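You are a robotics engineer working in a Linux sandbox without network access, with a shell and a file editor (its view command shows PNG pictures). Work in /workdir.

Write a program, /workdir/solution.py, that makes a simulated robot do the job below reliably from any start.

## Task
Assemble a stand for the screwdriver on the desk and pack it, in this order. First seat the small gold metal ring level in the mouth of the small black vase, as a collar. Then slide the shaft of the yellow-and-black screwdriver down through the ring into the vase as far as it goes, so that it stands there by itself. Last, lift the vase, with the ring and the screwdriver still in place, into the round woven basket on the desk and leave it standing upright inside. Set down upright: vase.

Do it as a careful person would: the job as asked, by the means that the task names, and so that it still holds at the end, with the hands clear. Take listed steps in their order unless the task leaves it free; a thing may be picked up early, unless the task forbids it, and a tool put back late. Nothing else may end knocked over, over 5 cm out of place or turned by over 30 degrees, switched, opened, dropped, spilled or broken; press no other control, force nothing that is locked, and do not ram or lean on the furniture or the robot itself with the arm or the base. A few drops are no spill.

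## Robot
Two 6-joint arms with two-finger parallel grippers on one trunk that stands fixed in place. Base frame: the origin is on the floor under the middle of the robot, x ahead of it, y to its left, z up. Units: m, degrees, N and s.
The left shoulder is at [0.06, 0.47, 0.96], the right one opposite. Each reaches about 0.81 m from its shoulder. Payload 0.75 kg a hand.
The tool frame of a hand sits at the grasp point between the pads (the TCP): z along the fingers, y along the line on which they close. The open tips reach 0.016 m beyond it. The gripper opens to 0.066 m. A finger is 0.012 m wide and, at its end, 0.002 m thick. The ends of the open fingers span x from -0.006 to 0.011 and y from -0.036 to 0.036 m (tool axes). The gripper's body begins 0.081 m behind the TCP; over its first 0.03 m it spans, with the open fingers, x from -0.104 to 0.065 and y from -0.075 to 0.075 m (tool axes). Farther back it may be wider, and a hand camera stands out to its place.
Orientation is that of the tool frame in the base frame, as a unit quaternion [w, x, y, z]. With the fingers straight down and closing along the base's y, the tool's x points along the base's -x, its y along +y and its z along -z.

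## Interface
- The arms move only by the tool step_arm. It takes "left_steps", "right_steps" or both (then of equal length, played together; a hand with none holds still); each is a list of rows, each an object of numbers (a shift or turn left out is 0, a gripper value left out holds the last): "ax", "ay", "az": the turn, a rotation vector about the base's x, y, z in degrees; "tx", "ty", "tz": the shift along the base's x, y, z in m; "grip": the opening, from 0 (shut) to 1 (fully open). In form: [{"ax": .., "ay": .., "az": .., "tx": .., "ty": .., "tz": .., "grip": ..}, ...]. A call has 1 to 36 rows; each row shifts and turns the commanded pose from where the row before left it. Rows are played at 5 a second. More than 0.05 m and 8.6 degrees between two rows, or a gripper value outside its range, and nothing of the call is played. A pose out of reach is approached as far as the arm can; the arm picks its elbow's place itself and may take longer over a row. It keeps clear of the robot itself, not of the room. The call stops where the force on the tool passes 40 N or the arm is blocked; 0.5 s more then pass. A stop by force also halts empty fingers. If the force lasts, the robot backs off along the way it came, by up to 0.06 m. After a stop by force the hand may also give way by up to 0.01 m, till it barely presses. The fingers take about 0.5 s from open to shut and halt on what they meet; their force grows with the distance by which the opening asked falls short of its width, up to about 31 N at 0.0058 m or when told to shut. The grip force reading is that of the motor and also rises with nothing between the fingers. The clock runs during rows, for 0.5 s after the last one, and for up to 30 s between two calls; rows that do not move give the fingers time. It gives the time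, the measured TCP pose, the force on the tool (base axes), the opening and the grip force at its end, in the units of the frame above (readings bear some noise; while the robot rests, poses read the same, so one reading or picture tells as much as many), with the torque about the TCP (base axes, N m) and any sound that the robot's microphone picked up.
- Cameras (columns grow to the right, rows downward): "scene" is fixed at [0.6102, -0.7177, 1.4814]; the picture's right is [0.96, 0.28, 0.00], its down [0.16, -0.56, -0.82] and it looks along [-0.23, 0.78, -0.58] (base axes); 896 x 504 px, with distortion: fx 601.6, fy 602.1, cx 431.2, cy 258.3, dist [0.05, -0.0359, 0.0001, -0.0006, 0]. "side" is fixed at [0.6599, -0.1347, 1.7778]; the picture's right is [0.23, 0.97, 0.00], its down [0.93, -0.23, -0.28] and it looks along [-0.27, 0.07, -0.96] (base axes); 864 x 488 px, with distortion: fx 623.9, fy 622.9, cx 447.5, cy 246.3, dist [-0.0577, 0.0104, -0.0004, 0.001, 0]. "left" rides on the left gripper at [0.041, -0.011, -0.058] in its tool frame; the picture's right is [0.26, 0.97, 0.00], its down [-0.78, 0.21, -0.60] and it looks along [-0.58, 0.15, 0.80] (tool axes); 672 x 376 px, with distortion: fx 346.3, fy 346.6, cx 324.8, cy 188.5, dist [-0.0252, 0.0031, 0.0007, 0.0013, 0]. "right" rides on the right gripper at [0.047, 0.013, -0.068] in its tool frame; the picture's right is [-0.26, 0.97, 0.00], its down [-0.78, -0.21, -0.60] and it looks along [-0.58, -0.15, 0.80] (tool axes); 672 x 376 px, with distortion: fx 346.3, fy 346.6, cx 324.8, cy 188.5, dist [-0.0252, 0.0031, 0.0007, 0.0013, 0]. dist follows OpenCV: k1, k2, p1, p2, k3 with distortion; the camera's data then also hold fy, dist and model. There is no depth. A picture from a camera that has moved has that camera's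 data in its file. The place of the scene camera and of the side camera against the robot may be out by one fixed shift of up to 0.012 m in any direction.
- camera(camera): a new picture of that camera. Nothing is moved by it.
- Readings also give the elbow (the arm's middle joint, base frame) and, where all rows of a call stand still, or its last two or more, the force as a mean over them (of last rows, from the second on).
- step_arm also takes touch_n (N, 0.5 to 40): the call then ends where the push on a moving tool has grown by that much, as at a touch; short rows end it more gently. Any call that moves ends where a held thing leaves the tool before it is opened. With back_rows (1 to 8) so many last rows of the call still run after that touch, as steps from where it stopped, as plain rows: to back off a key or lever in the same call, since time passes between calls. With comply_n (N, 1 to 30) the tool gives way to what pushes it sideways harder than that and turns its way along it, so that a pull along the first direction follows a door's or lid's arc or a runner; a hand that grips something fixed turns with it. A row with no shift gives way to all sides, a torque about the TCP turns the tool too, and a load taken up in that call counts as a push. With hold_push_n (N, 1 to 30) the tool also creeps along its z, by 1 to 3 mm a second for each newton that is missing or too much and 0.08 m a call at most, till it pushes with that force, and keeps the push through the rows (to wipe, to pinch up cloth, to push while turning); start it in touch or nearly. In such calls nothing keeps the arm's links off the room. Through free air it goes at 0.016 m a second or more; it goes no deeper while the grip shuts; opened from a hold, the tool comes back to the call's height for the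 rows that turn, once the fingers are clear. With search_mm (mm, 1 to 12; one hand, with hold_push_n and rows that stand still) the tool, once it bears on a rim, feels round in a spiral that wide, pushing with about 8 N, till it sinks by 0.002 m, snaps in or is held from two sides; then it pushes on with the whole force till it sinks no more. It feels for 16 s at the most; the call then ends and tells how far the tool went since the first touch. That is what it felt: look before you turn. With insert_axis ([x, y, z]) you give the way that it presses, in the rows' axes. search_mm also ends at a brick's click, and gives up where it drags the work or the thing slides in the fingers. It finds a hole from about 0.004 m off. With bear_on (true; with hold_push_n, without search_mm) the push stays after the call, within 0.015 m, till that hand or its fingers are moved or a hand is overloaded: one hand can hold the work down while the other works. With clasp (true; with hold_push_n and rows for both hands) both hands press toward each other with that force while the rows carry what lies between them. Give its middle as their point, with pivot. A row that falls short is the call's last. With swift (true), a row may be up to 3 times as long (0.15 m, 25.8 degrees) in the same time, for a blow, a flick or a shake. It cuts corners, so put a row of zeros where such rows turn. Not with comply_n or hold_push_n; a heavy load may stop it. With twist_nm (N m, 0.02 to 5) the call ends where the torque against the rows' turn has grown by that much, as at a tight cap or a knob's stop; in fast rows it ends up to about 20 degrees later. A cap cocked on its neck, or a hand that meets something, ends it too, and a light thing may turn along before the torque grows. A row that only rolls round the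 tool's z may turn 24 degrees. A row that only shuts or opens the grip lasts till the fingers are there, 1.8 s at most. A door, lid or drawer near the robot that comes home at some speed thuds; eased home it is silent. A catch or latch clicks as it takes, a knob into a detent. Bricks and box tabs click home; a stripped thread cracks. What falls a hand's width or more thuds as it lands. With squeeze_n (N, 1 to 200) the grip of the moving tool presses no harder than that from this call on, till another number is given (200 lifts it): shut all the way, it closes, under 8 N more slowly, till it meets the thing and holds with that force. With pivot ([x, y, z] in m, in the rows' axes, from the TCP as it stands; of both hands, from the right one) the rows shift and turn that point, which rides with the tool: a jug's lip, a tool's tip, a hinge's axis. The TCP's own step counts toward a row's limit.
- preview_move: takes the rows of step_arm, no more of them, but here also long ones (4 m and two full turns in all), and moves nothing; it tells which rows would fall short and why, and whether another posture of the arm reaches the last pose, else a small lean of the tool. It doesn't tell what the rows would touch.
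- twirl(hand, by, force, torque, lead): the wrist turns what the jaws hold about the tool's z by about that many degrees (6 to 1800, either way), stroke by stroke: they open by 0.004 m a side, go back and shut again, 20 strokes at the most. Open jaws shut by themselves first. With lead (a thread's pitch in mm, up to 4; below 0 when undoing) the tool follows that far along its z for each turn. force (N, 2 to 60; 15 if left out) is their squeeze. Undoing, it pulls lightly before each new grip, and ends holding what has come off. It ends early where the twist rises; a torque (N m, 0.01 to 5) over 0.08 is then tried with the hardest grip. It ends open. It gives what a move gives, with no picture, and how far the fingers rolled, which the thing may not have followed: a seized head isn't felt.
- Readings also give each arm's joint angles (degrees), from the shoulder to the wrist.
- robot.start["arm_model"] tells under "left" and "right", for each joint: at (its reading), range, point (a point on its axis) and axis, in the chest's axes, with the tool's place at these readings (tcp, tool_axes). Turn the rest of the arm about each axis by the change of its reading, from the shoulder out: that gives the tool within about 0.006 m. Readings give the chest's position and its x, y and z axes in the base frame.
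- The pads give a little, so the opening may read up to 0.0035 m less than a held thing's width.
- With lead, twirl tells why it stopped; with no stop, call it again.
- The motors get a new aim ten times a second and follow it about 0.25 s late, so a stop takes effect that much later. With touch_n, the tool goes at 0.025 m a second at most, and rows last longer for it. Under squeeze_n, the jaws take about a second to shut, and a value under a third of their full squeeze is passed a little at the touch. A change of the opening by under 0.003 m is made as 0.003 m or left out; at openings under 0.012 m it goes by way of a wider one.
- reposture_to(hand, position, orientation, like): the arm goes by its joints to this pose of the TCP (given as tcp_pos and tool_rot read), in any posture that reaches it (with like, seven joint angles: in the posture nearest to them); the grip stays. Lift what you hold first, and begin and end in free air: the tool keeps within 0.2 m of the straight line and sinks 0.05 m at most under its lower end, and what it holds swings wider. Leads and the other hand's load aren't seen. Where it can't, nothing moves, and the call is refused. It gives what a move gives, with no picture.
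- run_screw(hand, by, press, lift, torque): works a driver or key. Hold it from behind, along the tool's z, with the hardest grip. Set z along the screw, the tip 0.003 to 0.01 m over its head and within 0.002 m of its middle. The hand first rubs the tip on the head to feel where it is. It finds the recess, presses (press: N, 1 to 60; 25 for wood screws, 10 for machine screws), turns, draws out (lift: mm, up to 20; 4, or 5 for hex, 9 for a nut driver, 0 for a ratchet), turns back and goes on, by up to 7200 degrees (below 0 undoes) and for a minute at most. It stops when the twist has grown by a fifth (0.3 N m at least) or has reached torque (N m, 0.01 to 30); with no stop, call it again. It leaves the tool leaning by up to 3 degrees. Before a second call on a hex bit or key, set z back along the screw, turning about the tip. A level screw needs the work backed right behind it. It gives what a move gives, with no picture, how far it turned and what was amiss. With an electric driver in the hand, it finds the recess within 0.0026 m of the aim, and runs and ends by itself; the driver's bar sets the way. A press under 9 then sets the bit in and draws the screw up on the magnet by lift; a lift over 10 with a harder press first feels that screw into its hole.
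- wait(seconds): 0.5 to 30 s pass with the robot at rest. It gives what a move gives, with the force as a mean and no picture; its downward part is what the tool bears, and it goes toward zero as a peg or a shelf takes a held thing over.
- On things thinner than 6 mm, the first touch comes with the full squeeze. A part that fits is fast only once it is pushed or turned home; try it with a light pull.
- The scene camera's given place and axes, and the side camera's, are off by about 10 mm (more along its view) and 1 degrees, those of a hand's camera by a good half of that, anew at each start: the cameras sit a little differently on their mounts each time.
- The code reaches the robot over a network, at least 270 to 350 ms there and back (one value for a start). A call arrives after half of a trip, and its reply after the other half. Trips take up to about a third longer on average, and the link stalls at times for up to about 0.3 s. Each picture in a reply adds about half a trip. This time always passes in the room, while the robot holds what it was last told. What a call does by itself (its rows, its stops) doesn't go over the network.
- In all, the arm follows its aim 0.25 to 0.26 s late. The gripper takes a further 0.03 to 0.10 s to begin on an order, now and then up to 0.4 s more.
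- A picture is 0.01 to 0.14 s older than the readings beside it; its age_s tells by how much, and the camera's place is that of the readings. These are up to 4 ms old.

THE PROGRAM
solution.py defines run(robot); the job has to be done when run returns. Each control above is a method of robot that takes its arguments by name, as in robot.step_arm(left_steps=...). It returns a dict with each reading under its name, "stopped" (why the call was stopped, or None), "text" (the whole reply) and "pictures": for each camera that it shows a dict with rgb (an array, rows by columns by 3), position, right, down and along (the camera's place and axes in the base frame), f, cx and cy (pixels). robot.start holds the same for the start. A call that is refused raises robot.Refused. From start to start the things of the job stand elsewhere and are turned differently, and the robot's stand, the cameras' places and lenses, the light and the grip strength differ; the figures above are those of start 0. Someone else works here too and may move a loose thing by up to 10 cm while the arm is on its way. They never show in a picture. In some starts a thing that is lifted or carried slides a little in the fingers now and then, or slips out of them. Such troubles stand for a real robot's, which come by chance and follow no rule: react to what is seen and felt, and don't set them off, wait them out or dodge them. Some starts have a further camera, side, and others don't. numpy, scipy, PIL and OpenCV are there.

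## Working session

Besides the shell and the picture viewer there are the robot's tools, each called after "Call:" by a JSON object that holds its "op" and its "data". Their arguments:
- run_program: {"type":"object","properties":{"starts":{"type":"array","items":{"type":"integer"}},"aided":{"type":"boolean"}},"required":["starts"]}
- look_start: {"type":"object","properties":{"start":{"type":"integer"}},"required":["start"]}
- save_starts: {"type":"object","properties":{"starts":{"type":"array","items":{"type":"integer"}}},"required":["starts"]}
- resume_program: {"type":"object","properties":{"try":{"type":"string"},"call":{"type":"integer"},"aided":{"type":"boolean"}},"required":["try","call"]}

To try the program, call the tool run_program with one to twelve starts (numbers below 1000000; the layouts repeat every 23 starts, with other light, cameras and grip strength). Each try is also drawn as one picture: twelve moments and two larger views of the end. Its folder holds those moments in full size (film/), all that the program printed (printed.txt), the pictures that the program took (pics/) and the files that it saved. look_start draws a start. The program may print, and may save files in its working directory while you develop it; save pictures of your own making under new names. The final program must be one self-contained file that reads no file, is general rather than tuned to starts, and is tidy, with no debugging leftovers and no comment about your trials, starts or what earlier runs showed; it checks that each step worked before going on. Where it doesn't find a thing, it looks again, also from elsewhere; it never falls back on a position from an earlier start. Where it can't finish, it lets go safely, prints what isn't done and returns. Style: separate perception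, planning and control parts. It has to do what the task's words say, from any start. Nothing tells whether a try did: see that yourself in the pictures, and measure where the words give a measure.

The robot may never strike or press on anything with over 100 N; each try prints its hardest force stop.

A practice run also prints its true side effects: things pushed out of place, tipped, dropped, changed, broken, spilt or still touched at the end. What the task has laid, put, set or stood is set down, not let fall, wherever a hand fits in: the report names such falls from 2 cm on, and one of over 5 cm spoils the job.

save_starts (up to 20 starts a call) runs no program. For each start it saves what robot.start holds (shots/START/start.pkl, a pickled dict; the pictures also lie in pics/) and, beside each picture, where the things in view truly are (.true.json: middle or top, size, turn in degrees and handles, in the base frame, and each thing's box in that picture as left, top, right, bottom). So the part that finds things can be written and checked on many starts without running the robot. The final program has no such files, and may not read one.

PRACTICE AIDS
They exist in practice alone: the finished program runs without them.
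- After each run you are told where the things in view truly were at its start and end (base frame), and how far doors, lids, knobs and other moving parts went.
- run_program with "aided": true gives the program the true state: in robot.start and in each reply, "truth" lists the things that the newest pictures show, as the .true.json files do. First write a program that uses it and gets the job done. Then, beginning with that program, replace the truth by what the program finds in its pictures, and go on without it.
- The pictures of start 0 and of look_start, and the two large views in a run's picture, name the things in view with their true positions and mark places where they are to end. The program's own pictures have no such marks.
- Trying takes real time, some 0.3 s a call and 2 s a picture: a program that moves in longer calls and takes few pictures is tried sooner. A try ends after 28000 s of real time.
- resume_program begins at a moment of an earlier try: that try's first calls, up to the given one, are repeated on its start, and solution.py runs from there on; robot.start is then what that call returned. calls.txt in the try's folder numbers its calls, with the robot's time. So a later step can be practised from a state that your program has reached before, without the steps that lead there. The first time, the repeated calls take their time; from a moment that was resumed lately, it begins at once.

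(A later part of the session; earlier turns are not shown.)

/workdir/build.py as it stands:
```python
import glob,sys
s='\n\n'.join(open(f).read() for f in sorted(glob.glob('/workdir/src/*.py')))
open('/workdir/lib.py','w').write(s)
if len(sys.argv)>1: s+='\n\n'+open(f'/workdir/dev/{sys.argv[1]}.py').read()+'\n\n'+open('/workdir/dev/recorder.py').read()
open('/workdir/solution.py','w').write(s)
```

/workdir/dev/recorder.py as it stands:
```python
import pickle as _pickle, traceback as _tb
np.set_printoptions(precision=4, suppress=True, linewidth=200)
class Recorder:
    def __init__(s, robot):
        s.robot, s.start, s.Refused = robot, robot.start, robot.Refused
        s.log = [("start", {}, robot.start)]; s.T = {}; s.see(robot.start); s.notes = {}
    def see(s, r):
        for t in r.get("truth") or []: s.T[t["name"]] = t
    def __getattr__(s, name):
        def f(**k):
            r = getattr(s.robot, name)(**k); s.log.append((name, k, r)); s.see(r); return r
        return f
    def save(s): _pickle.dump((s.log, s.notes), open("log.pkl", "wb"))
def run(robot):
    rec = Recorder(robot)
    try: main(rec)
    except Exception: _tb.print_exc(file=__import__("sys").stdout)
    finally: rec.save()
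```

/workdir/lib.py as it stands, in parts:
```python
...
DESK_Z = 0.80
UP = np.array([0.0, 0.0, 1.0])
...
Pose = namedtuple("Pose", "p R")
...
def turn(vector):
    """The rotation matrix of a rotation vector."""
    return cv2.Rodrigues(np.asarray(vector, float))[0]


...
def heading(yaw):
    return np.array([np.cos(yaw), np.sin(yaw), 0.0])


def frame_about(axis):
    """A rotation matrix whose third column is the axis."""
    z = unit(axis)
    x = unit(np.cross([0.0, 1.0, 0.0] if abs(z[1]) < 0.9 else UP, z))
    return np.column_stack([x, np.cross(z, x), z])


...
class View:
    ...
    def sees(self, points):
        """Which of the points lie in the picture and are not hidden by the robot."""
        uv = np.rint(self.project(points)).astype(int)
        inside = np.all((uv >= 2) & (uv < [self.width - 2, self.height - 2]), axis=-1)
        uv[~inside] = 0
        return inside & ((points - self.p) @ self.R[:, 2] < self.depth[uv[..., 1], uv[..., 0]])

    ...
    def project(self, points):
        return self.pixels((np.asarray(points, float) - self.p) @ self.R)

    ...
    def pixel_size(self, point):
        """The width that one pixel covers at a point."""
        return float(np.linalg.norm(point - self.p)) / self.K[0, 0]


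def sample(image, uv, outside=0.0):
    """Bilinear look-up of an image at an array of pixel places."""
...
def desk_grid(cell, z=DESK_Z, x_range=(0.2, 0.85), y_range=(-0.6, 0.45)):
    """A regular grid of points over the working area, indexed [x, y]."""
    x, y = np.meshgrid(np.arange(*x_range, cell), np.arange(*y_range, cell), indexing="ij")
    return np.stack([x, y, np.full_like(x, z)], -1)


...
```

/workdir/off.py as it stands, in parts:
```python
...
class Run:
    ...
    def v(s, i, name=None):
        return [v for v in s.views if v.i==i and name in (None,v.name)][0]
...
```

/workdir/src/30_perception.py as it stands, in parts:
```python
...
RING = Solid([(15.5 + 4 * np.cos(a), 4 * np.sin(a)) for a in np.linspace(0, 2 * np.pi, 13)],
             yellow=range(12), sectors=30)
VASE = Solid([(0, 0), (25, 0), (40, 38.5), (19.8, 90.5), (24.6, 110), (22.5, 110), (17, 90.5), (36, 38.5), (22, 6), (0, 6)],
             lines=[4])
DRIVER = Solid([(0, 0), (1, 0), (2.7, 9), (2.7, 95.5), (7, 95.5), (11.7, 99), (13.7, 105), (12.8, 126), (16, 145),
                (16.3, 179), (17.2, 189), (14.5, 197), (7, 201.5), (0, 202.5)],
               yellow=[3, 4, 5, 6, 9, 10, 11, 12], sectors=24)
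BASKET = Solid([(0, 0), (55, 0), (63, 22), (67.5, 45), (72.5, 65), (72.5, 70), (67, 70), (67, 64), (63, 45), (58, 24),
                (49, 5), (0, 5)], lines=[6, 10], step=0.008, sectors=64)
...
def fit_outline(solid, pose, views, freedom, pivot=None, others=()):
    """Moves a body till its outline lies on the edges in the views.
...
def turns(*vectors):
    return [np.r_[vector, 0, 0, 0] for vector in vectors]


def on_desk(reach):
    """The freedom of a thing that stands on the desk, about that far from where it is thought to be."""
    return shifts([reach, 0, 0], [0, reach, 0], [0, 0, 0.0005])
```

Call:
{"op": "run_program", "data": {"starts": [20,18,19], "aided": true}}

```text
start 20: the program ran to its end; ended at 74 s after 41 calls; force stops 0; side effects: none; picture: runs/012_start20/film.png
truly, at the start (base frame, m): throwing ring middle [0.4, -0.04, 0.805], turned 0.0 degrees; clay vase middle [0.37, 0.08, 0.855], turned 0.0 degrees; cross screwdriver middle [0.53, -0.12, 0.815], turned 0.0 degrees; coiled basket middle [0.501, -0.243, 0.835], turned 90.0 degrees; clay hen middle [0.38, 0.24, 0.848], turned -90.0 degrees; display turntable switch middle [0.486, 0.06, 0.846], turned to -0.0 degrees (shut 0.0, open 36.0); voice fader middle [0.402, -0.37, 0.85], slid to 0.0 (shut 0.0, open 0.064); keys fader middle [0.402, -0.426, 0.85], slid to 0.0 (shut 0.0, open 0.064); voice bass knob middle [0.51, -0.37, 0.85], turned to 130.0 degrees (shut 0.0, open 260.0); voice treble knob middle [0.562, -0.37, 0.85], turned to 130.0 degrees (shut 0.0, open 260.0); keys bass knob middle [0.51, -0.426, 0.85], turned to 130.0 degrees (shut 0.0, open 260.0); tape fader middle [0.402, -0.482, 0.85], slid to 0.0 (shut 0.0, open 0.064); display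 turntable middle [0.59, 0.13, 0.817], turned -90.0 degrees; display turntable plate middle [0.61, 0.13, 0.841], turned to 0.0 degrees (shut 0.0, open 360.0); keys treble knob middle [0.562, -0.426, 0.85], turned to 130.0 degrees (shut 0.0, open 260.0); voice gain knob middle [0.614, -0.37, 0.85], turned to 0.0 degrees (shut 0.0, open 260.0)
truly, at the end (base frame, m): throwing ring middle [0.4, -0.04, 0.805], turned 0.0 degrees; clay vase middle [0.37, 0.08, 0.855], turned 0.0 degrees; cross screwdriver middle [0.53, -0.12, 0.815], turned 0.0 degrees; coiled basket middle [0.501, -0.243, 0.835], turned 90.0 degrees; clay hen middle [0.38, 0.24, 0.848], turned -90.0 degrees; voice fader middle [0.402, -0.37, 0.85], slid to 0.0 (shut 0.0, open 0.064); keys fader middle [0.402, -0.426, 0.85], slid to 0.0 (shut 0.0, open 0.064); tape fader middle [0.402, -0.482, 0.85], slid to 0.0 (shut 0.0, open 0.064); voice bass knob middle [0.51, -0.37, 0.85], turned to 130.0 degrees (shut 0.0, open 260.0); main fader middle [0.402, -0.538, 0.85], slid to 0.0 (shut 0.0, open 0.064); keys bass knob middle [0.51, -0.426, 0.85], turned to 130.0 degrees (shut 0.0, open 260.0)
truly, parts that move: display turntable switch turns from 0 (shut) to 36 (open) degrees: -0 at the start, -0 to -0 on the way, -0 at the end; voice fader slides from 0 (shut) to 64 (open) mm: 0 at the start, 0 to 0 on the way, 0 at the end; keys fader slides from 0 (shut) to 64 (open) mm: 0 at the start, 0 to 0 on the way, 0 at the end; voice bass knob turns from 0 (shut) to 260 (open) degrees: 130 at the start, 130 to 130 on the way, 130 at the end; voice treble knob turns from 0 (shut) to 260 (open) degrees: 130 at the start, 130 to 130 on the way, 130 at the end; keys bass knob turns from 0 (shut) to 260 (open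) degrees: 130 at the start, 130 to 130 on the way, 130 at the end; tape fader slides from 0 (shut) to 64 (open) mm: 0 at the start, 0 to 0 on the way, 0 at the end; display turntable plate turns from 0 (shut) to 360 (open) degrees: 0 at the start, 0 to 0 on the way, 0 at the end
{'scene': 495, 'right': 3528, 'left': 4077, 'side': 170} 0.64 [0.47, 0.46]

start 18: the program ran to its end; ended at 73 s after 41 calls; force stops 0; side effects: none; picture: runs/012_start18/film.png
truly, at the start (base frame, m): throwing ring middle [0.45, 0.06, 0.805], turned 0.0 degrees; clay vase middle [0.42, 0.18, 0.855], turned 0.0 degrees; cross screwdriver middle [0.58, -0.02, 0.815], turned 0.0 degrees; coiled basket middle [0.424, -0.144, 0.835], turned 93.0 degrees; display turntable switch middle [0.536, 0.16, 0.846], turned to -0.0 degrees (shut 0.0, open 36.0); clay hen middle [0.43, 0.34, 0.848], turned -90.0 degrees; voice fader middle [0.452, -0.27, 0.85], slid to 0.0 (shut 0.0, open 0.064); keys fader middle [0.452, -0.326, 0.85], slid to 0.0 (shut 0.0, open 0.064); voice bass knob middle [0.56, -0.27, 0.85], turned to 130.0 degrees (shut 0.0, open 260.0); tape fader middle [0.452, -0.382, 0.85], slid to 0.0 (shut 0.0, open 0.064); display turntable middle [0.64, 0.23, 0.817], turned -90.0 degrees; display turntable plate middle [0.66, 0.23, 0.841], turned to 0.0 degrees (shut 0.0, open 360.0); keys bass knob middle [0.56, -0.326, 0.85], turned to 130.0 degrees (shut 0.0, open 260.0)
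truly, at the end (base frame, m): throwing ring middle [0.45, 0.06, 0.805], turned 0.0 degrees; clay vase middle [0.42, 0.18, 0.855], turned 0.0 degrees; cross screwdriver middle [0.58, -0.02, 0.815], turned 0.0 degrees; coiled basket middle [0.424, -0.144, 0.835], turned 93.0 degrees; voice fader middle [0.452, -0.27, 0.85], slid to 0.0 (shut 0.0, open 0.064); keys fader middle [0.452, -0.326, 0.85], slid to 0.0 (shut 0.0, open 0.064); tape fader middle [0.452, -0.382, 0.85], slid to 0.0 (shut 0.0, open 0.064); clay hen middle [0.43, 0.34, 0.848], turned -90.0 degrees; main fader middle [0.452, -0.438, 0.85], slid to 0.0 (shut 0.0, open 0.064); record button middle [0.46, -0.495, 0.844], slid to -0.0 (shut 0.0, open 0.003); voice bass knob middle [0.56, -0.27, 0.85], turned to 130.0 degrees (shut 0.0, open 260.0); keys bass knob middle [0.56, -0.326, 0.85], turned to 130.0 degrees (shut 0.0, open 260.0)
truly, parts that move: display turntable switch turns from 0 (shut) to 36 (open) degrees: -0 at the start, -0 to -0 on the way, -0 at the end; voice fader slides from 0 (shut) to 64 (open) mm: 0 at the start, 0 to 0 on the way, 0 at the end; keys fader slides from 0 (shut) to 64 (open) mm: 0 at the start, 0 to 0 on the way, 0 at the end; voice bass knob turns from 0 (shut) to 260 (open) degrees: 130 at the start, 130 to 130 on the way, 130 at the end; tape fader slides from 0 (shut) to 64 (open) mm: 0 at the start, 0 to 0 on the way, 0 at the end; display turntable plate turns from 0 (shut) to 360 (open) degrees: 0 at the start, 0 to 0 on the way, 0 at the end; keys bass knob turns from 0 (shut) to 260 (open) degrees: 130 at the start, 130 to 130 on the way, 130 at the end; voice treble knob turns from 0 (shut) to 260 (open) degrees: 130 at the start, 130 to 130 on the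 way, 130 at the end
{'scene': 1191, 'right': 3988, 'left': 2083, 'side': 93} 0.5 [0.43, 0.33]

start 19: the program ran to its end; ended at 73 s after 41 calls; force stops 0; side effects: none; picture: runs/012_start19/film.png
truly, at the start (base frame, m): throwing ring middle [0.35, 0.06, 0.805], turned 0.0 degrees; clay vase middle [0.32, 0.18, 0.855], turned 0.0 degrees; cross screwdriver middle [0.48, -0.02, 0.815], turned 0.0 degrees; coiled basket middle [0.339, -0.142, 0.835], turned 1.0 degrees; clay hen middle [0.33, 0.34, 0.848], turned -90.0 degrees; display turntable switch middle [0.436, 0.16, 0.846], turned to -0.0 degrees (shut 0.0, open 36.0); voice fader middle [0.352, -0.27, 0.85], slid to 0.0 (shut 0.0, open 0.064); display turntable plate middle [0.56, 0.23, 0.841], turned to 0.0 degrees (shut 0.0, open 360.0); display turntable middle [0.54, 0.23, 0.817], turned -90.0 degrees; keys fader middle [0.352, -0.326, 0.85], slid to 0.0 (shut 0.0, open 0.064); voice bass knob middle [0.46, -0.27, 0.85], turned to 130.0 degrees (shut 0.0, open 260.0); voice treble knob middle [0.512, -0.27, 0.85], turned to 130.0 degrees (shut 0.0, open 260.0); keys bass knob middle [0.46, -0.326, 0.85], turned to 130.0 degrees (shut 0.0, open 260.0); tape fader middle [0.352, -0.382, 0.85], slid to 0.0 (shut 0.0, open 0.064); keys treble knob middle [0.512, -0.326, 0.85], turned to 130.0 degrees (shut 0.0, open 260.0); voice gain knob middle [0.564, -0.27, 0.85], turned to 0.0 degrees (shut 0.0, open 260.0)
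truly, at the end (base frame, m): throwing ring middle [0.35, 0.06, 0.805], turned 0.0 degrees; clay vase middle [0.32, 0.18, 0.855], turned 0.0 degrees; cross screwdriver middle [0.48, -0.02, 0.815], turned 0.0 degrees; coiled basket middle [0.339, -0.142, 0.835], turned 1.0 degrees; voice fader middle [0.352, -0.27, 0.85], slid to 0.0 (shut 0.0, open 0.064); keys fader middle [0.352, -0.326, 0.85], slid to 0.0 (shut 0.0, open 0.064); tape fader middle [0.352, -0.382, 0.85], slid to 0.0 (shut 0.0, open 0.064); clay hen middle [0.33, 0.34, 0.848], turned -90.0 degrees; main fader middle [0.352, -0.438, 0.85], slid to 0.0 (shut 0.0, open 0.064); voice bass knob middle [0.46, -0.27, 0.85], turned to 130.0 degrees (shut 0.0, open 260.0); keys bass knob middle [0.46, -0.326, 0.85], turned to 130.0 degrees (shut 0.0, open 260.0); display turntable switch middle [0.436, 0.16, 0.846], turned to -0.0 degrees (shut 0.0, open 36.0); tape bass knob middle [0.46, -0.382, 0.85], turned to 130.0 degrees (shut 0.0, open 260.0); record button middle [0.36, -0.495, 0.844], slid to -0.0 (shut 0.0, open 0.003); sound mixer middle [0.46, -0.38, 0.946], turned -90.0 degrees; voice treble knob middle [0.512, -0.27, 0.85], turned to 130.0 degrees (shut 0.0, open 260.0)
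truly, parts that move: display turntable switch turns from 0 (shut) to 36 (open) degrees: -0 at the start, -0 to -0 on the way, -0 at the end; voice fader slides from 0 (shut) to 64 (open) mm: 0 at the start, 0 to 0 on the way, 0 at the end; display turntable plate turns from 0 (shut) to 360 (open) degrees: 0 at the start, 0 to 0 on the way, 0 at the end; keys fader slides from 0 (shut) to 64 (open) mm: 0 at the start, 0 to 0 on the way, 0 at the end; voice bass knob turns from 0 (shut) to 260 (open) degrees: 130 at the start, 130 to 130 on the way, 130 at the end; voice treble knob turns from 0 (shut) to 260 (open) degrees: 130 at the start, 130 to 130 on the way, 130 at the end; keys bass knob turns from 0 (shut) to 260 (open) degrees: 130 at the start, 130 to 130 on the way, 130 at the end; tape fader slides from 0 (shut) to 64 (open) mm: 0 at the start, 0 to 0 on the way, 0 at the end
{'scene': 117, 'right': 938, 'left': 1284, 'side': 123} 0.66 [0.39, 0.6]
```

```bash
cd /workdir && cat >> src/30_perception.py <<'EOF'


CELL = 0.002


def overhead(views, z):
    """Brightness and yellowness over the level plane at height z, averaged over the views."""
    grid = desk_grid(CELL, z)
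    total, count = np.zeros(grid.shape[:2] + (2,), np.float32), np.zeros(grid.shape[:2] + (1,), np.float32)
    for view in views:
        shown = view.sees(grid)
        if shown.sum() > 500:
            colours = sample(view.colours, view.project(grid))[..., [1, 3]]
            total[shown] += colours[shown] - np.median(colours[shown], axis=0)
            count[shown] += 1
    return grid, total / (count + 0.3)


def band_mean(image, inner, outer):
    """The mean of an overhead image between two radii round each cell."""
    steps = CELL * np.arange(-int(outer / CELL), int(outer / CELL) + 1)
    distance = np.hypot(*np.meshgrid(steps, steps))
    kernel = ((distance >= inner) & (distance <= outer)).astype(np.float32)
    return cv2.filter2D(image, -1, kernel / kernel.sum())


def peaks(merit, count):
    """The cells of the highest local maxima."""
    tops = np.argwhere((merit == ndimage.maximum_filter(merit, 11)) & (merit > 0))
    return [tuple(top) for top in tops[np.argsort(-merit[tuple(tops.T)])[:count]]]


def standing(point, z=DESK_Z):
    return Pose(np.array([point[0], point[1], z]), np.eye(3))


def lying_driver(tip, yaw):
    """The screwdriver at rest on the desk, pointing along a heading."""
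    return Pose(np.array([tip[0], tip[1], DESK_Z + 0.006]), frame_about(0.055 * UP - heading(yaw)))


def ring_guesses(views):
    grid, image = overhead(views, DESK_Z + 0.005)
    yellow = image[..., 1]
    merit = band_mean(yellow, 0.013, 0.019) - np.maximum(band_mean(yellow, 0, 0.008), band_mean(yellow, 0.024, 0.032))
    return [(merit[cell], standing(grid[cell], DESK_Z - RING.base)) for cell in peaks(merit, 3)]


def vase_guesses(views):
    """The mouth shows as a dark spot, or as a yellow one once the ring or the handle is in it."""
    grid, image = overhead(views, DESK_Z + VASE.height - 0.004)
    dark = band_mean(image[..., 0], 0.024, 0.034) - band_mean(image[..., 0], 0, 0.015)
    yellow = band_mean(image[..., 1], 0.01, 0.02) - band_mean(image[..., 1], 0.026, 0.036)
    return [(merit[cell], standing(grid[cell])) for merit in (dark, yellow) for cell in peaks(merit, 4)]


def basket_guesses(views):
    grid, image = overhead(views, DESK_Z + BASKET.height)
    pale = image[..., 1] + 0.2 * image[..., 0]
    merit = band_mean(pale, 0.05, 0.072) - band_mean(pale, 0.078, 0.095)
    return [(merit[cell], standing(grid[cell])) for cell in peaks(merit, 3)]


def driver_guesses(views):
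    """The handle shows as two yellow spots with a dull stretch between them."""
    grid, image = overhead(views, DESK_Z + 0.02)
    spots = band_mean(image[..., 1], 0, 0.009)
    yaws = np.radians(np.arange(0, 180, 7.5))

    def at(along, aside, yaw):
        return np.roll(spots, np.rint(-(turn(UP * yaw) @ [along, aside, 0])[:2] / CELL).astype(int), (0, 1))

    merits = np.array([np.minimum(at(0.04, 0, yaw), at(-0.04, 0, yaw))
                       - np.maximum(spots, (at(0, 0.03, yaw) + at(0, -0.03, yaw)) / 2) for yaw in yaws])
    best, found = merits.max(0), []
    for cell in peaks(best, 2):
        for yaw in yaws[merits[(slice(None),) + cell].argmax()] + np.array([0, np.pi]):
            found.append((best[cell], lying_driver(grid[cell] + 0.151 * heading(yaw), yaw)))
    return found


def search(solid, guesses, views, freedom):
    """Tries each guess in the views that show it best, and returns the matches from best to worst."""
    matches = []
    for merit, pose in guesses(views):
        centre = pose.p + pose.R @ solid.centre
        near = sorted((v for v in views if v.sees(centre[None])[0]), key=lambda v: v.pixel_size(centre))
        matches.append((merit, fit_outline(solid, pose, near[:6], freedom)))
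    return sorted(matches, key=lambda match: -match[1].score)
EOF
python3 build.py; cat > t1.py <<'EOF'
from off import *
import time
def test(r,views,label):
    for solid,g,fr,n in ((RING,ring_guesses,on_desk(.004),'throwing ring'),(VASE,vase_guesses,on_desk(.005),'clay vase'),(BASKET,basket_guesses,on_desk(.005),'coiled basket'),(DRIVER,driver_guesses,on_desk(.005)+turns(UP*.07),'cross screwdriver')):
        t=time.time(); M=search(solid,g,views,fr); c=np.array(views[-1].T[n]['centre'])
        print(label,n[-6:],' | '.join('%.2f %.2f %.1f (%.0f %.0f)'%(me,m.score,m.seen,*(1000*(m.pose.p+m.pose.R@solid.centre-c)[:2])) for me,m in M[:4]),'%.1fs'%(time.time()-t))
for name in sys.argv[1:]:
    r=Run(name); test(r,r.views,name+' all'); test(r,r.views[-4:],name+' last')
EOF
python3 t1.py 012_start20 012_start18 012_start19
```

```text
012_start20 all g ring 0.31 0.69 5.7 (7 5) | 0.18 0.14 2.0 (-196 -527) | 0.09 0.06 3.0 (188 -481) 1.0s
012_start20 all y vase 1.26 0.42 4.2 (7 6) | 0.66 0.12 5.0 (431 -333) | 0.73 0.10 5.0 (451 -263) | 0.17 0.10 1.8 (-141 -580) 1.2s
012_start20 all basket 0.38 0.23 4.9 (10 5) | 0.11 0.08 0.9 (-307 -329) | 0.15 0.08 2.1 (-304 -221) 1.0s
012_start20 all driver 0.27 0.36 5.5 (5 6) | 0.27 0.13 4.8 (-98 7) | 0.19 0.12 1.0 (-320 -354) | 0.19 0.12 1.8 (-306 -451) 1.1s
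012_start20 last g ring 0.27 0.44 3.0 (7 5) | 0.17 0.14 1.0 (-196 -528) | 0.10 0.06 1.0 (161 -529) 0.2s
012_start20 last y vase 1.16 0.19 3.0 (6 6) | 0.16 0.10 1.0 (-141 -579) | 0.15 0.09 1.0 (226 -578) | 0.15 0.09 1.8 (-116 -507) 0.4s
012_start20 last basket 0.34 0.21 2.9 (10 5) | 0.16 0.09 1.5 (-304 -221) | 0.11 0.08 0.5 (-307 -329) 0.2s
012_start20 last driver 0.26 0.24 3.5 (4 7) | 0.23 0.12 1.0 (-321 -354) | 0.23 0.12 1.0 (-306 -451) | 0.26 0.12 3.0 (-91 10) 0.3s
012_start18 all g ring 0.38 0.73 6.0 (2 -3) | 0.09 0.09 1.0 (-250 -466) | 0.08 0.07 1.0 (-229 -486) 0.8s
012_start18 all y vase 1.12 0.35 3.3 (2 -2) | 0.93 0.12 1.7 (-226 -650) | 0.18 0.12 2.0 (5 143) | 0.09 0.12 2.6 (62 -588) 1.0s
012_start18 all basket 0.40 0.36 3.7 (1 -3) | 0.13 0.11 1.0 (-228 -165) | 0.15 0.09 1.0 (-226 -257) 0.7s
012_start18 all driver 0.29 0.39 5.7 (-3 -4) | 0.34 0.15 1.0 (-344 -399) | 0.29 0.13 5.8 (-102 -8) | 0.34 0.09 1.5 (-367 -303) 0.9s
012_start18 last g ring 0.26 0.42 3.0 (2 -3) | 0.09 0.09 1.0 (-250 -466) | 0.10 0.08 1.0 (157 -542) 0.2s
012_start18 last y vase 1.21 0.18 3.0 (4 -1) | 0.82 0.13 1.0 (-226 -650) | 0.15 0.12 1.0 (5 143) | 0.16 0.10 1.0 (167 -570) 0.3s
012_start18 last basket 0.36 0.25 3.0 (0 -3) | 0.18 0.11 1.0 (-227 -164) | 0.14 0.09 1.0 (-228 -258) 0.2s
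012_start18 last driver 0.26 0.22 4.0 (-2 -4) | 0.34 0.15 1.0 (-344 -399) | 0.26 0.11 3.7 (-96 9) | 0.34 0.08 1.0 (-354 -304) 0.3s
012_start19 all g ring 0.37 0.75 5.4 (1 -2) | 0.10 0.07 3.0 (162 -540) | 0.09 0.07 3.0 (165 -480) 0.8s
012_start19 all y vase 1.04 0.23 5.8 (3 0) | 0.20 0.13 2.2 (-89 -643) | 0.22 0.10 2.5 (-87 -581) | 1.21 0.10 5.6 (412 -338) 1.1s
012_start19 all basket 0.41 0.34 3.5 (-0 -1) | 0.10 0.10 2.6 (9 -364) | 0.11 0.10 2.0 (-104 -304) 0.8s
012_start19 all driver 0.34 0.42 5.9 (-3 -3) | 0.34 0.19 5.2 (-98 -2) | 0.27 0.14 4.8 (-84 -9) | 0.27 0.13 4.2 (-133 83) 1.0s
012_start19 last g ring 0.31 0.50 3.9 (1 -2) | 0.09 0.05 1.0 (141 -521) | 0.08 0.04 1.0 (142 -459) 0.2s
012_start19 last y vase 0.98 0.25 3.8 (3 0) | 0.18 0.13 1.0 (-88 -637) | 0.15 0.09 1.5 (-87 -580) | 0.14 0.08 1.4 (-87 -615) 0.4s
012_start19 last basket 0.40 0.25 3.1 (-1 -2) | 0.10 0.09 2.8 (-47 472) | 0.10 0.05 2.0 (227 541) 0.3s
012_start19 last driver 0.25 0.23 2.3 (-3 -2) | 0.25 0.18 1.8 (-89 -10) | 0.25 0.13 1.9 (-102 3) | 0.25 0.11 3.3 (-134 79) 0.3s
```

```bash
cd /workdir && ls && wc -l src/* dev/* && cat src/00* src/10_geometry.py
```

```text
__pycache__
a1.py
a2.py
a3.py
a4.py
a5.py
ba.py
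build.py
camvar.py
crops.py
dev
devlib.py
fing.py
fing2.py
fit1.py
kin.py
layouts.npy
lib.py
mont.py
off.py
pics
prof.py
runs
sfm.py
shots
solution.py
src
start0
survey.py
t1.py
t2.py
t3.py
t4.py
tab.py
v
  228 src/10_geometry.py
  157 src/20_calibration.py
  254 src/30_perception.py
  157 src/50_control.py
   21 dev/common.py
   27 dev/fine.py
   33 dev/geo.py
   18 dev/recorder.py
    2 dev/surv.py
  897 total
"""Builds a screwdriver stand from a vase and a ring, and packs it into a basket.

The parts, in order: geometry, calibration, perception, planning, control, and the job itself.
Lengths are in metres and angles in radians, unless a name says otherwise.
"""
from collections import namedtuple
from functools import cached_property
from itertools import combinations

import cv2
import numpy as np
from scipy import ndimage
from scipy.optimize import least_squares
from scipy.spatial.transform import Rotation

# ======================================================================================
# Geometry
# ======================================================================================

HANDS = ("left", "right")
DESK_Z = 0.80
UP = np.array([0.0, 0.0, 1.0])
JOINTS = [0, 1, 3, 4, 5, 6]  # the entries of a seven-joint reading that really turn

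Pose = namedtuple("Pose", "p R")

# The corners of the near and the far finger as the hand's camera sees them, in the tool frame;
# y is counted outward from the finger's pad.
FINGER_OUTLINES = np.array([[[14.6, 10.2, -9.4], [9.9, -0.3, 14.2], [0.1, -0.6, 13.3], [-14.6, 3.5, -29.4]],
                            [[14.3, 9.7, -9.6], [8.9, -0.5, 15.8], [-0.8, -1.0, 14.7], [-14.4, 1.9, -29.3]]]) / 1000
# Spheres (x, y, z, radius) that wrap a finger, with y counted as above, and the body of the hand.
FINGER_SPHERES = np.array([[3, 0, 10, 6], [2, 3, -2, 9], [2, 6, -17, 14], [2, 10, -38, 20], [0, 14, -62, 24]]) / 1000
HAND_SPHERES = np.array([[-15, y, -100, 30] for y in (-50, -25, 0, 25, 50)]
                        + [[-80, y, -104, 26] for y in (-20, 20)]
                        + [[-48, 0, -115, 28], [50, 0, -80, 20], [25, 0, -105, 26], [0, 0, -135, 36], [0, 0, -170, 33]]) / 1000


def unit(v):
    v = np.asarray(v, float)
    return v / np.maximum(np.linalg.norm(v, axis=-1, keepdims=True), 1e-12)


def turn(vector):
    """The rotation matrix of a rotation vector."""
    return cv2.Rodrigues(np.asarray(vector, float))[0]


def turn_vector(matrix):
    return Rotation.from_matrix(matrix).as_rotvec()


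def angle_between(a, b):
    return float(np.arccos(np.clip(unit(a) @ unit(b), -1, 1)))


def heading(yaw):
    return np.array([np.cos(yaw), np.sin(yaw), 0.0])


def frame_about(axis):
    """A rotation matrix whose third column is the axis."""
    z = unit(axis)
    x = unit(np.cross([0.0, 1.0, 0.0] if abs(z[1]) < 0.9 else UP, z))
    return np.column_stack([x, np.cross(z, x), z])


def tool_axes(yaw, tilt, roll=0.0):
    """Fingers down, leant toward the heading by tilt, then rocked about that heading by roll."""
    return turn(UP * yaw) @ turn([roll, 0, 0]) @ turn([0, -tilt, 0]) @ np.diag([-1.0, 1.0, -1.0])


def reading_pose(reading, hand):
    w, x, y, z = reading[hand + "_tool_rot"]
    return Pose(np.array(reading[hand + "_tcp_pos"], float), Rotation.from_quat([x, y, z, w]).as_matrix())


def reading_joints(reading, hand):
    return np.radians(np.array(reading[hand + "_joint angles"], float)[JOINTS])


def finger_corners(hand, opening):
    """The corners of both fingers' outlines in the tool frame."""
    corners = FINGER_OUTLINES.copy()
    corners[..., 1] = (corners[..., 1] + opening / 2) * np.array([[1], [-1]]) * (1 if hand == "right" else -1)
    return corners


class Chain:
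    """The kinematics of one arm, with the zero errors of its joints once they are calibrated."""

    def __init__(self, start, hand):
        model = start["arm_model"][hand]
        chest = np.array(start["chest position"], float)
        self.home = np.radians(np.array(model["at"])[JOINTS])
        self.limits = np.radians(np.array(model["range"])[JOINTS])
        self.points = np.array(model["point"])[JOINTS] + chest
        self.axes = unit(np.array(model["axis"])[JOINTS])
        self.tool = Pose(np.array(model["tcp"]) + chest,
                         Rotation.from_matrix(np.array(model["tool_axes"]).T).as_matrix())
        self.shoulder = self.points[1]
        self.zero_error = np.zeros(6)

    def links(self, q):
        """The tool's pose, and a point on each joint's axis and that axis, for joint angles q."""
        R, t, points, axes = np.eye(3), np.zeros(3), [], []
        for point, axis, angle in zip(self.points, self.axes, q - self.home):
            points.append(R @ point + t)
            axes.append(R @ axis)
            R = R @ turn(axis * angle)
            t = points[-1] - R @ point
        return Pose(R @ self.tool.p + t, R @ self.tool.R), np.array(points), np.array(axes)

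    def pose(self, q):
        return self.links(q)[0]

    def true_pose(self, q):
        """Where the tool really is when the joints read q."""
        return self.pose(q + self.zero_error)

    def spheres(self, q, opening):
        """Centres and radii of spheres that wrap the fingers, the hand and the arm, in that order."""
        tool, points, _ = self.links(q + self.zero_error)
        finger = FINGER_SPHERES + [0, opening / 2, 0, 0]
        hand = np.vstack([finger, finger * [1, -1, 1, 1], HAND_SPHERES])
        arm = np.vstack([np.linspace(points[4], points[2], 9), np.linspace(points[2], points[1], 7)])
        return np.vstack([tool.p + hand[:, :3] @ tool.R.T, arm]), np.r_[hand[:, 3], [0.034] * 9, [0.05] * 7]

    def correction(self, q, zero_error=None):
        """The rigid motion (R, t) that takes what is read at joint angles q to what is true."""
        read = self.pose(q)
        true = self.pose(q + (self.zero_error if zero_error is None else zero_error))
        R = true.R @ read.R.T
        return R, true.p - R @ read.p

    def solve(self, goal, seed, free_axis=None, true=True):
        """Joint readings near the seed that put the tool at the goal, or None.

        With free_axis the tool may end turned about that axis, and the forearm keeps its roll.
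        """
        offset = self.zero_error if true else 0.0
        q = np.array(seed, float)
        keep = np.eye(3) if free_axis is None else frame_about(free_axis)[:, :2].T
        moving = [0, 1, 2, 3, 4, 5] if free_axis is None else [0, 1, 2, 4, 5]
        for _ in range(40):
            pose, points, axes = self.links(q + offset)
            if free_axis is None:
                twist = turn_vector(goal.R @ pose.R.T)
            else:
                twist = np.cross(pose.R @ goal.R.T @ free_axis, free_axis)
            miss = np.r_[goal.p - pose.p, 0.2 * keep @ twist]
            if np.abs(miss).max() < 2e-5:
                inside = np.all(q > self.limits[:, 0] + 0.05) and np.all(q < self.limits[:, 1] - 0.05)
                return q if inside else None
            jacobian = np.vstack([np.cross(axes, pose.p - points).T, 0.2 * keep @ axes.T])[:, moving]
            step = np.linalg.solve(jacobian.T @ jacobian + 2e-6 * np.eye(len(moving)), jacobian.T @ miss)
            q[moving] += step * min(1.0, 0.4 / max(np.abs(step).max(), 1e-9))
        return None


class View:
    """One picture together with the best known place of its camera."""

    def __init__(self, name, picture, reading):
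        self.name = name
        self.rgb = np.asarray(picture["rgb"])
        self.height, self.width = self.rgb.shape[:2]
        self.K = np.array([[picture["f"], 0, picture["cx"]],
                           [0, picture.get("fy", picture["f"]), picture["cy"]], [0, 0, 1.0]])
        self.dist = np.array(picture.get("dist", np.zeros(5)), float)
        axes = np.column_stack([picture["right"], picture["down"], picture["along"]])
        self.given = Pose(np.array(picture["position"], float), Rotation.from_matrix(axes).as_matrix())
        self.p, self.R = self.given
        self.joints = {hand: reading_joints(reading, hand) for hand in HANDS}
        self.openings = {hand: reading[hand + "_gripper_width"] for hand in HANDS}
        self.tool = reading_pose(reading, name) if name in HANDS else None
        self.depth = np.full((self.height, self.width), 9.0, np.float32)  # how far the robot leaves the view free

    @cached_property
    def colours(self):
        """The logarithms of red, green and blue, and a measure of yellowness that shadows change little."""
        logs = np.log(cv2.GaussianBlur(self.rgb.astype(np.float32), (0, 0), 0.8) + 12)
        return np.dstack([logs, logs @ np.float32([-0.8, 1.8, -1.0])])

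    def sees(self, points):
        """Which of the points lie in the picture and are not hidden by the robot."""
        uv = np.rint(self.project(points)).astype(int)
        inside = np.all((uv >= 2) & (uv < [self.width - 2, self.height - 2]), axis=-1)
        uv[~inside] = 0
        return inside & ((points - self.p) @ self.R[:, 2] < self.depth[uv[..., 1], uv[..., 0]])

    def pixels(self, local):
        """The pixels of points that are given in the camera's own axes."""
        depth = np.maximum(local[..., 2], 1e-3)
        x, y = local[..., 0] / depth, local[..., 1] / depth
        r2 = np.minimum(x * x + y * y, 1.6)
        k1, k2, p1, p2, k3 = self.dist
        radial = 1 + r2 * (k1 + r2 * (k2 + r2 * k3))
        u = x * radial + 2 * p1 * x * y + p2 * (r2 + 2 * x * x)
        v = y * radial + p1 * (r2 + 2 * y * y) + 2 * p2 * x * y
        uv = np.stack([self.K[0, 0] * u + self.K[0, 2], self.K[1, 1] * v + self.K[1, 2]], -1)
        return np.where(local[..., 2:] > 1e-3, np.clip(uv, -2e4, 2e4), -2e4)

    def project(self, points):
        return self.pixels((np.asarray(points, float) - self.p) @ self.R)

    def local_rays(self, uv):
        flat = cv2.undistortPoints(np.asarray(uv, float).reshape(-1, 1, 2), self.K, self.dist).reshape(-1, 2)
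        return np.column_stack([flat, np.ones(len(flat))])

    def pixel_size(self, point):
        """The width that one pixel covers at a point."""
        return float(np.linalg.norm(point - self.p)) / self.K[0, 0]


def sample(image, uv, outside=0.0):
    """Bilinear look-up of an image at an array of pixel places."""
    shape = uv.shape[:-1]
    flat = uv.reshape(-1, 2).astype(np.float32)
    count = len(flat)
    grid = np.resize(flat, (count // 1024 + 1, 1024, 2))
    values = cv2.remap(image, grid, None, cv2.INTER_LINEAR, borderValue=(outside,) * 4)
    return values.reshape(-1, *image.shape[2:])[:count].reshape(*shape, *image.shape[2:])


def desk_grid(cell, z=DESK_Z, x_range=(0.2, 0.85), y_range=(-0.6, 0.45)):
    """A regular grid of points over the working area, indexed [x, y]."""
    x, y = np.meshgrid(np.arange(*x_range, cell), np.arange(*y_range, cell), indexing="ij")
    return np.stack([x, y, np.full_like(x, z)], -1)cat: 'src/00*': No such file or directory
```

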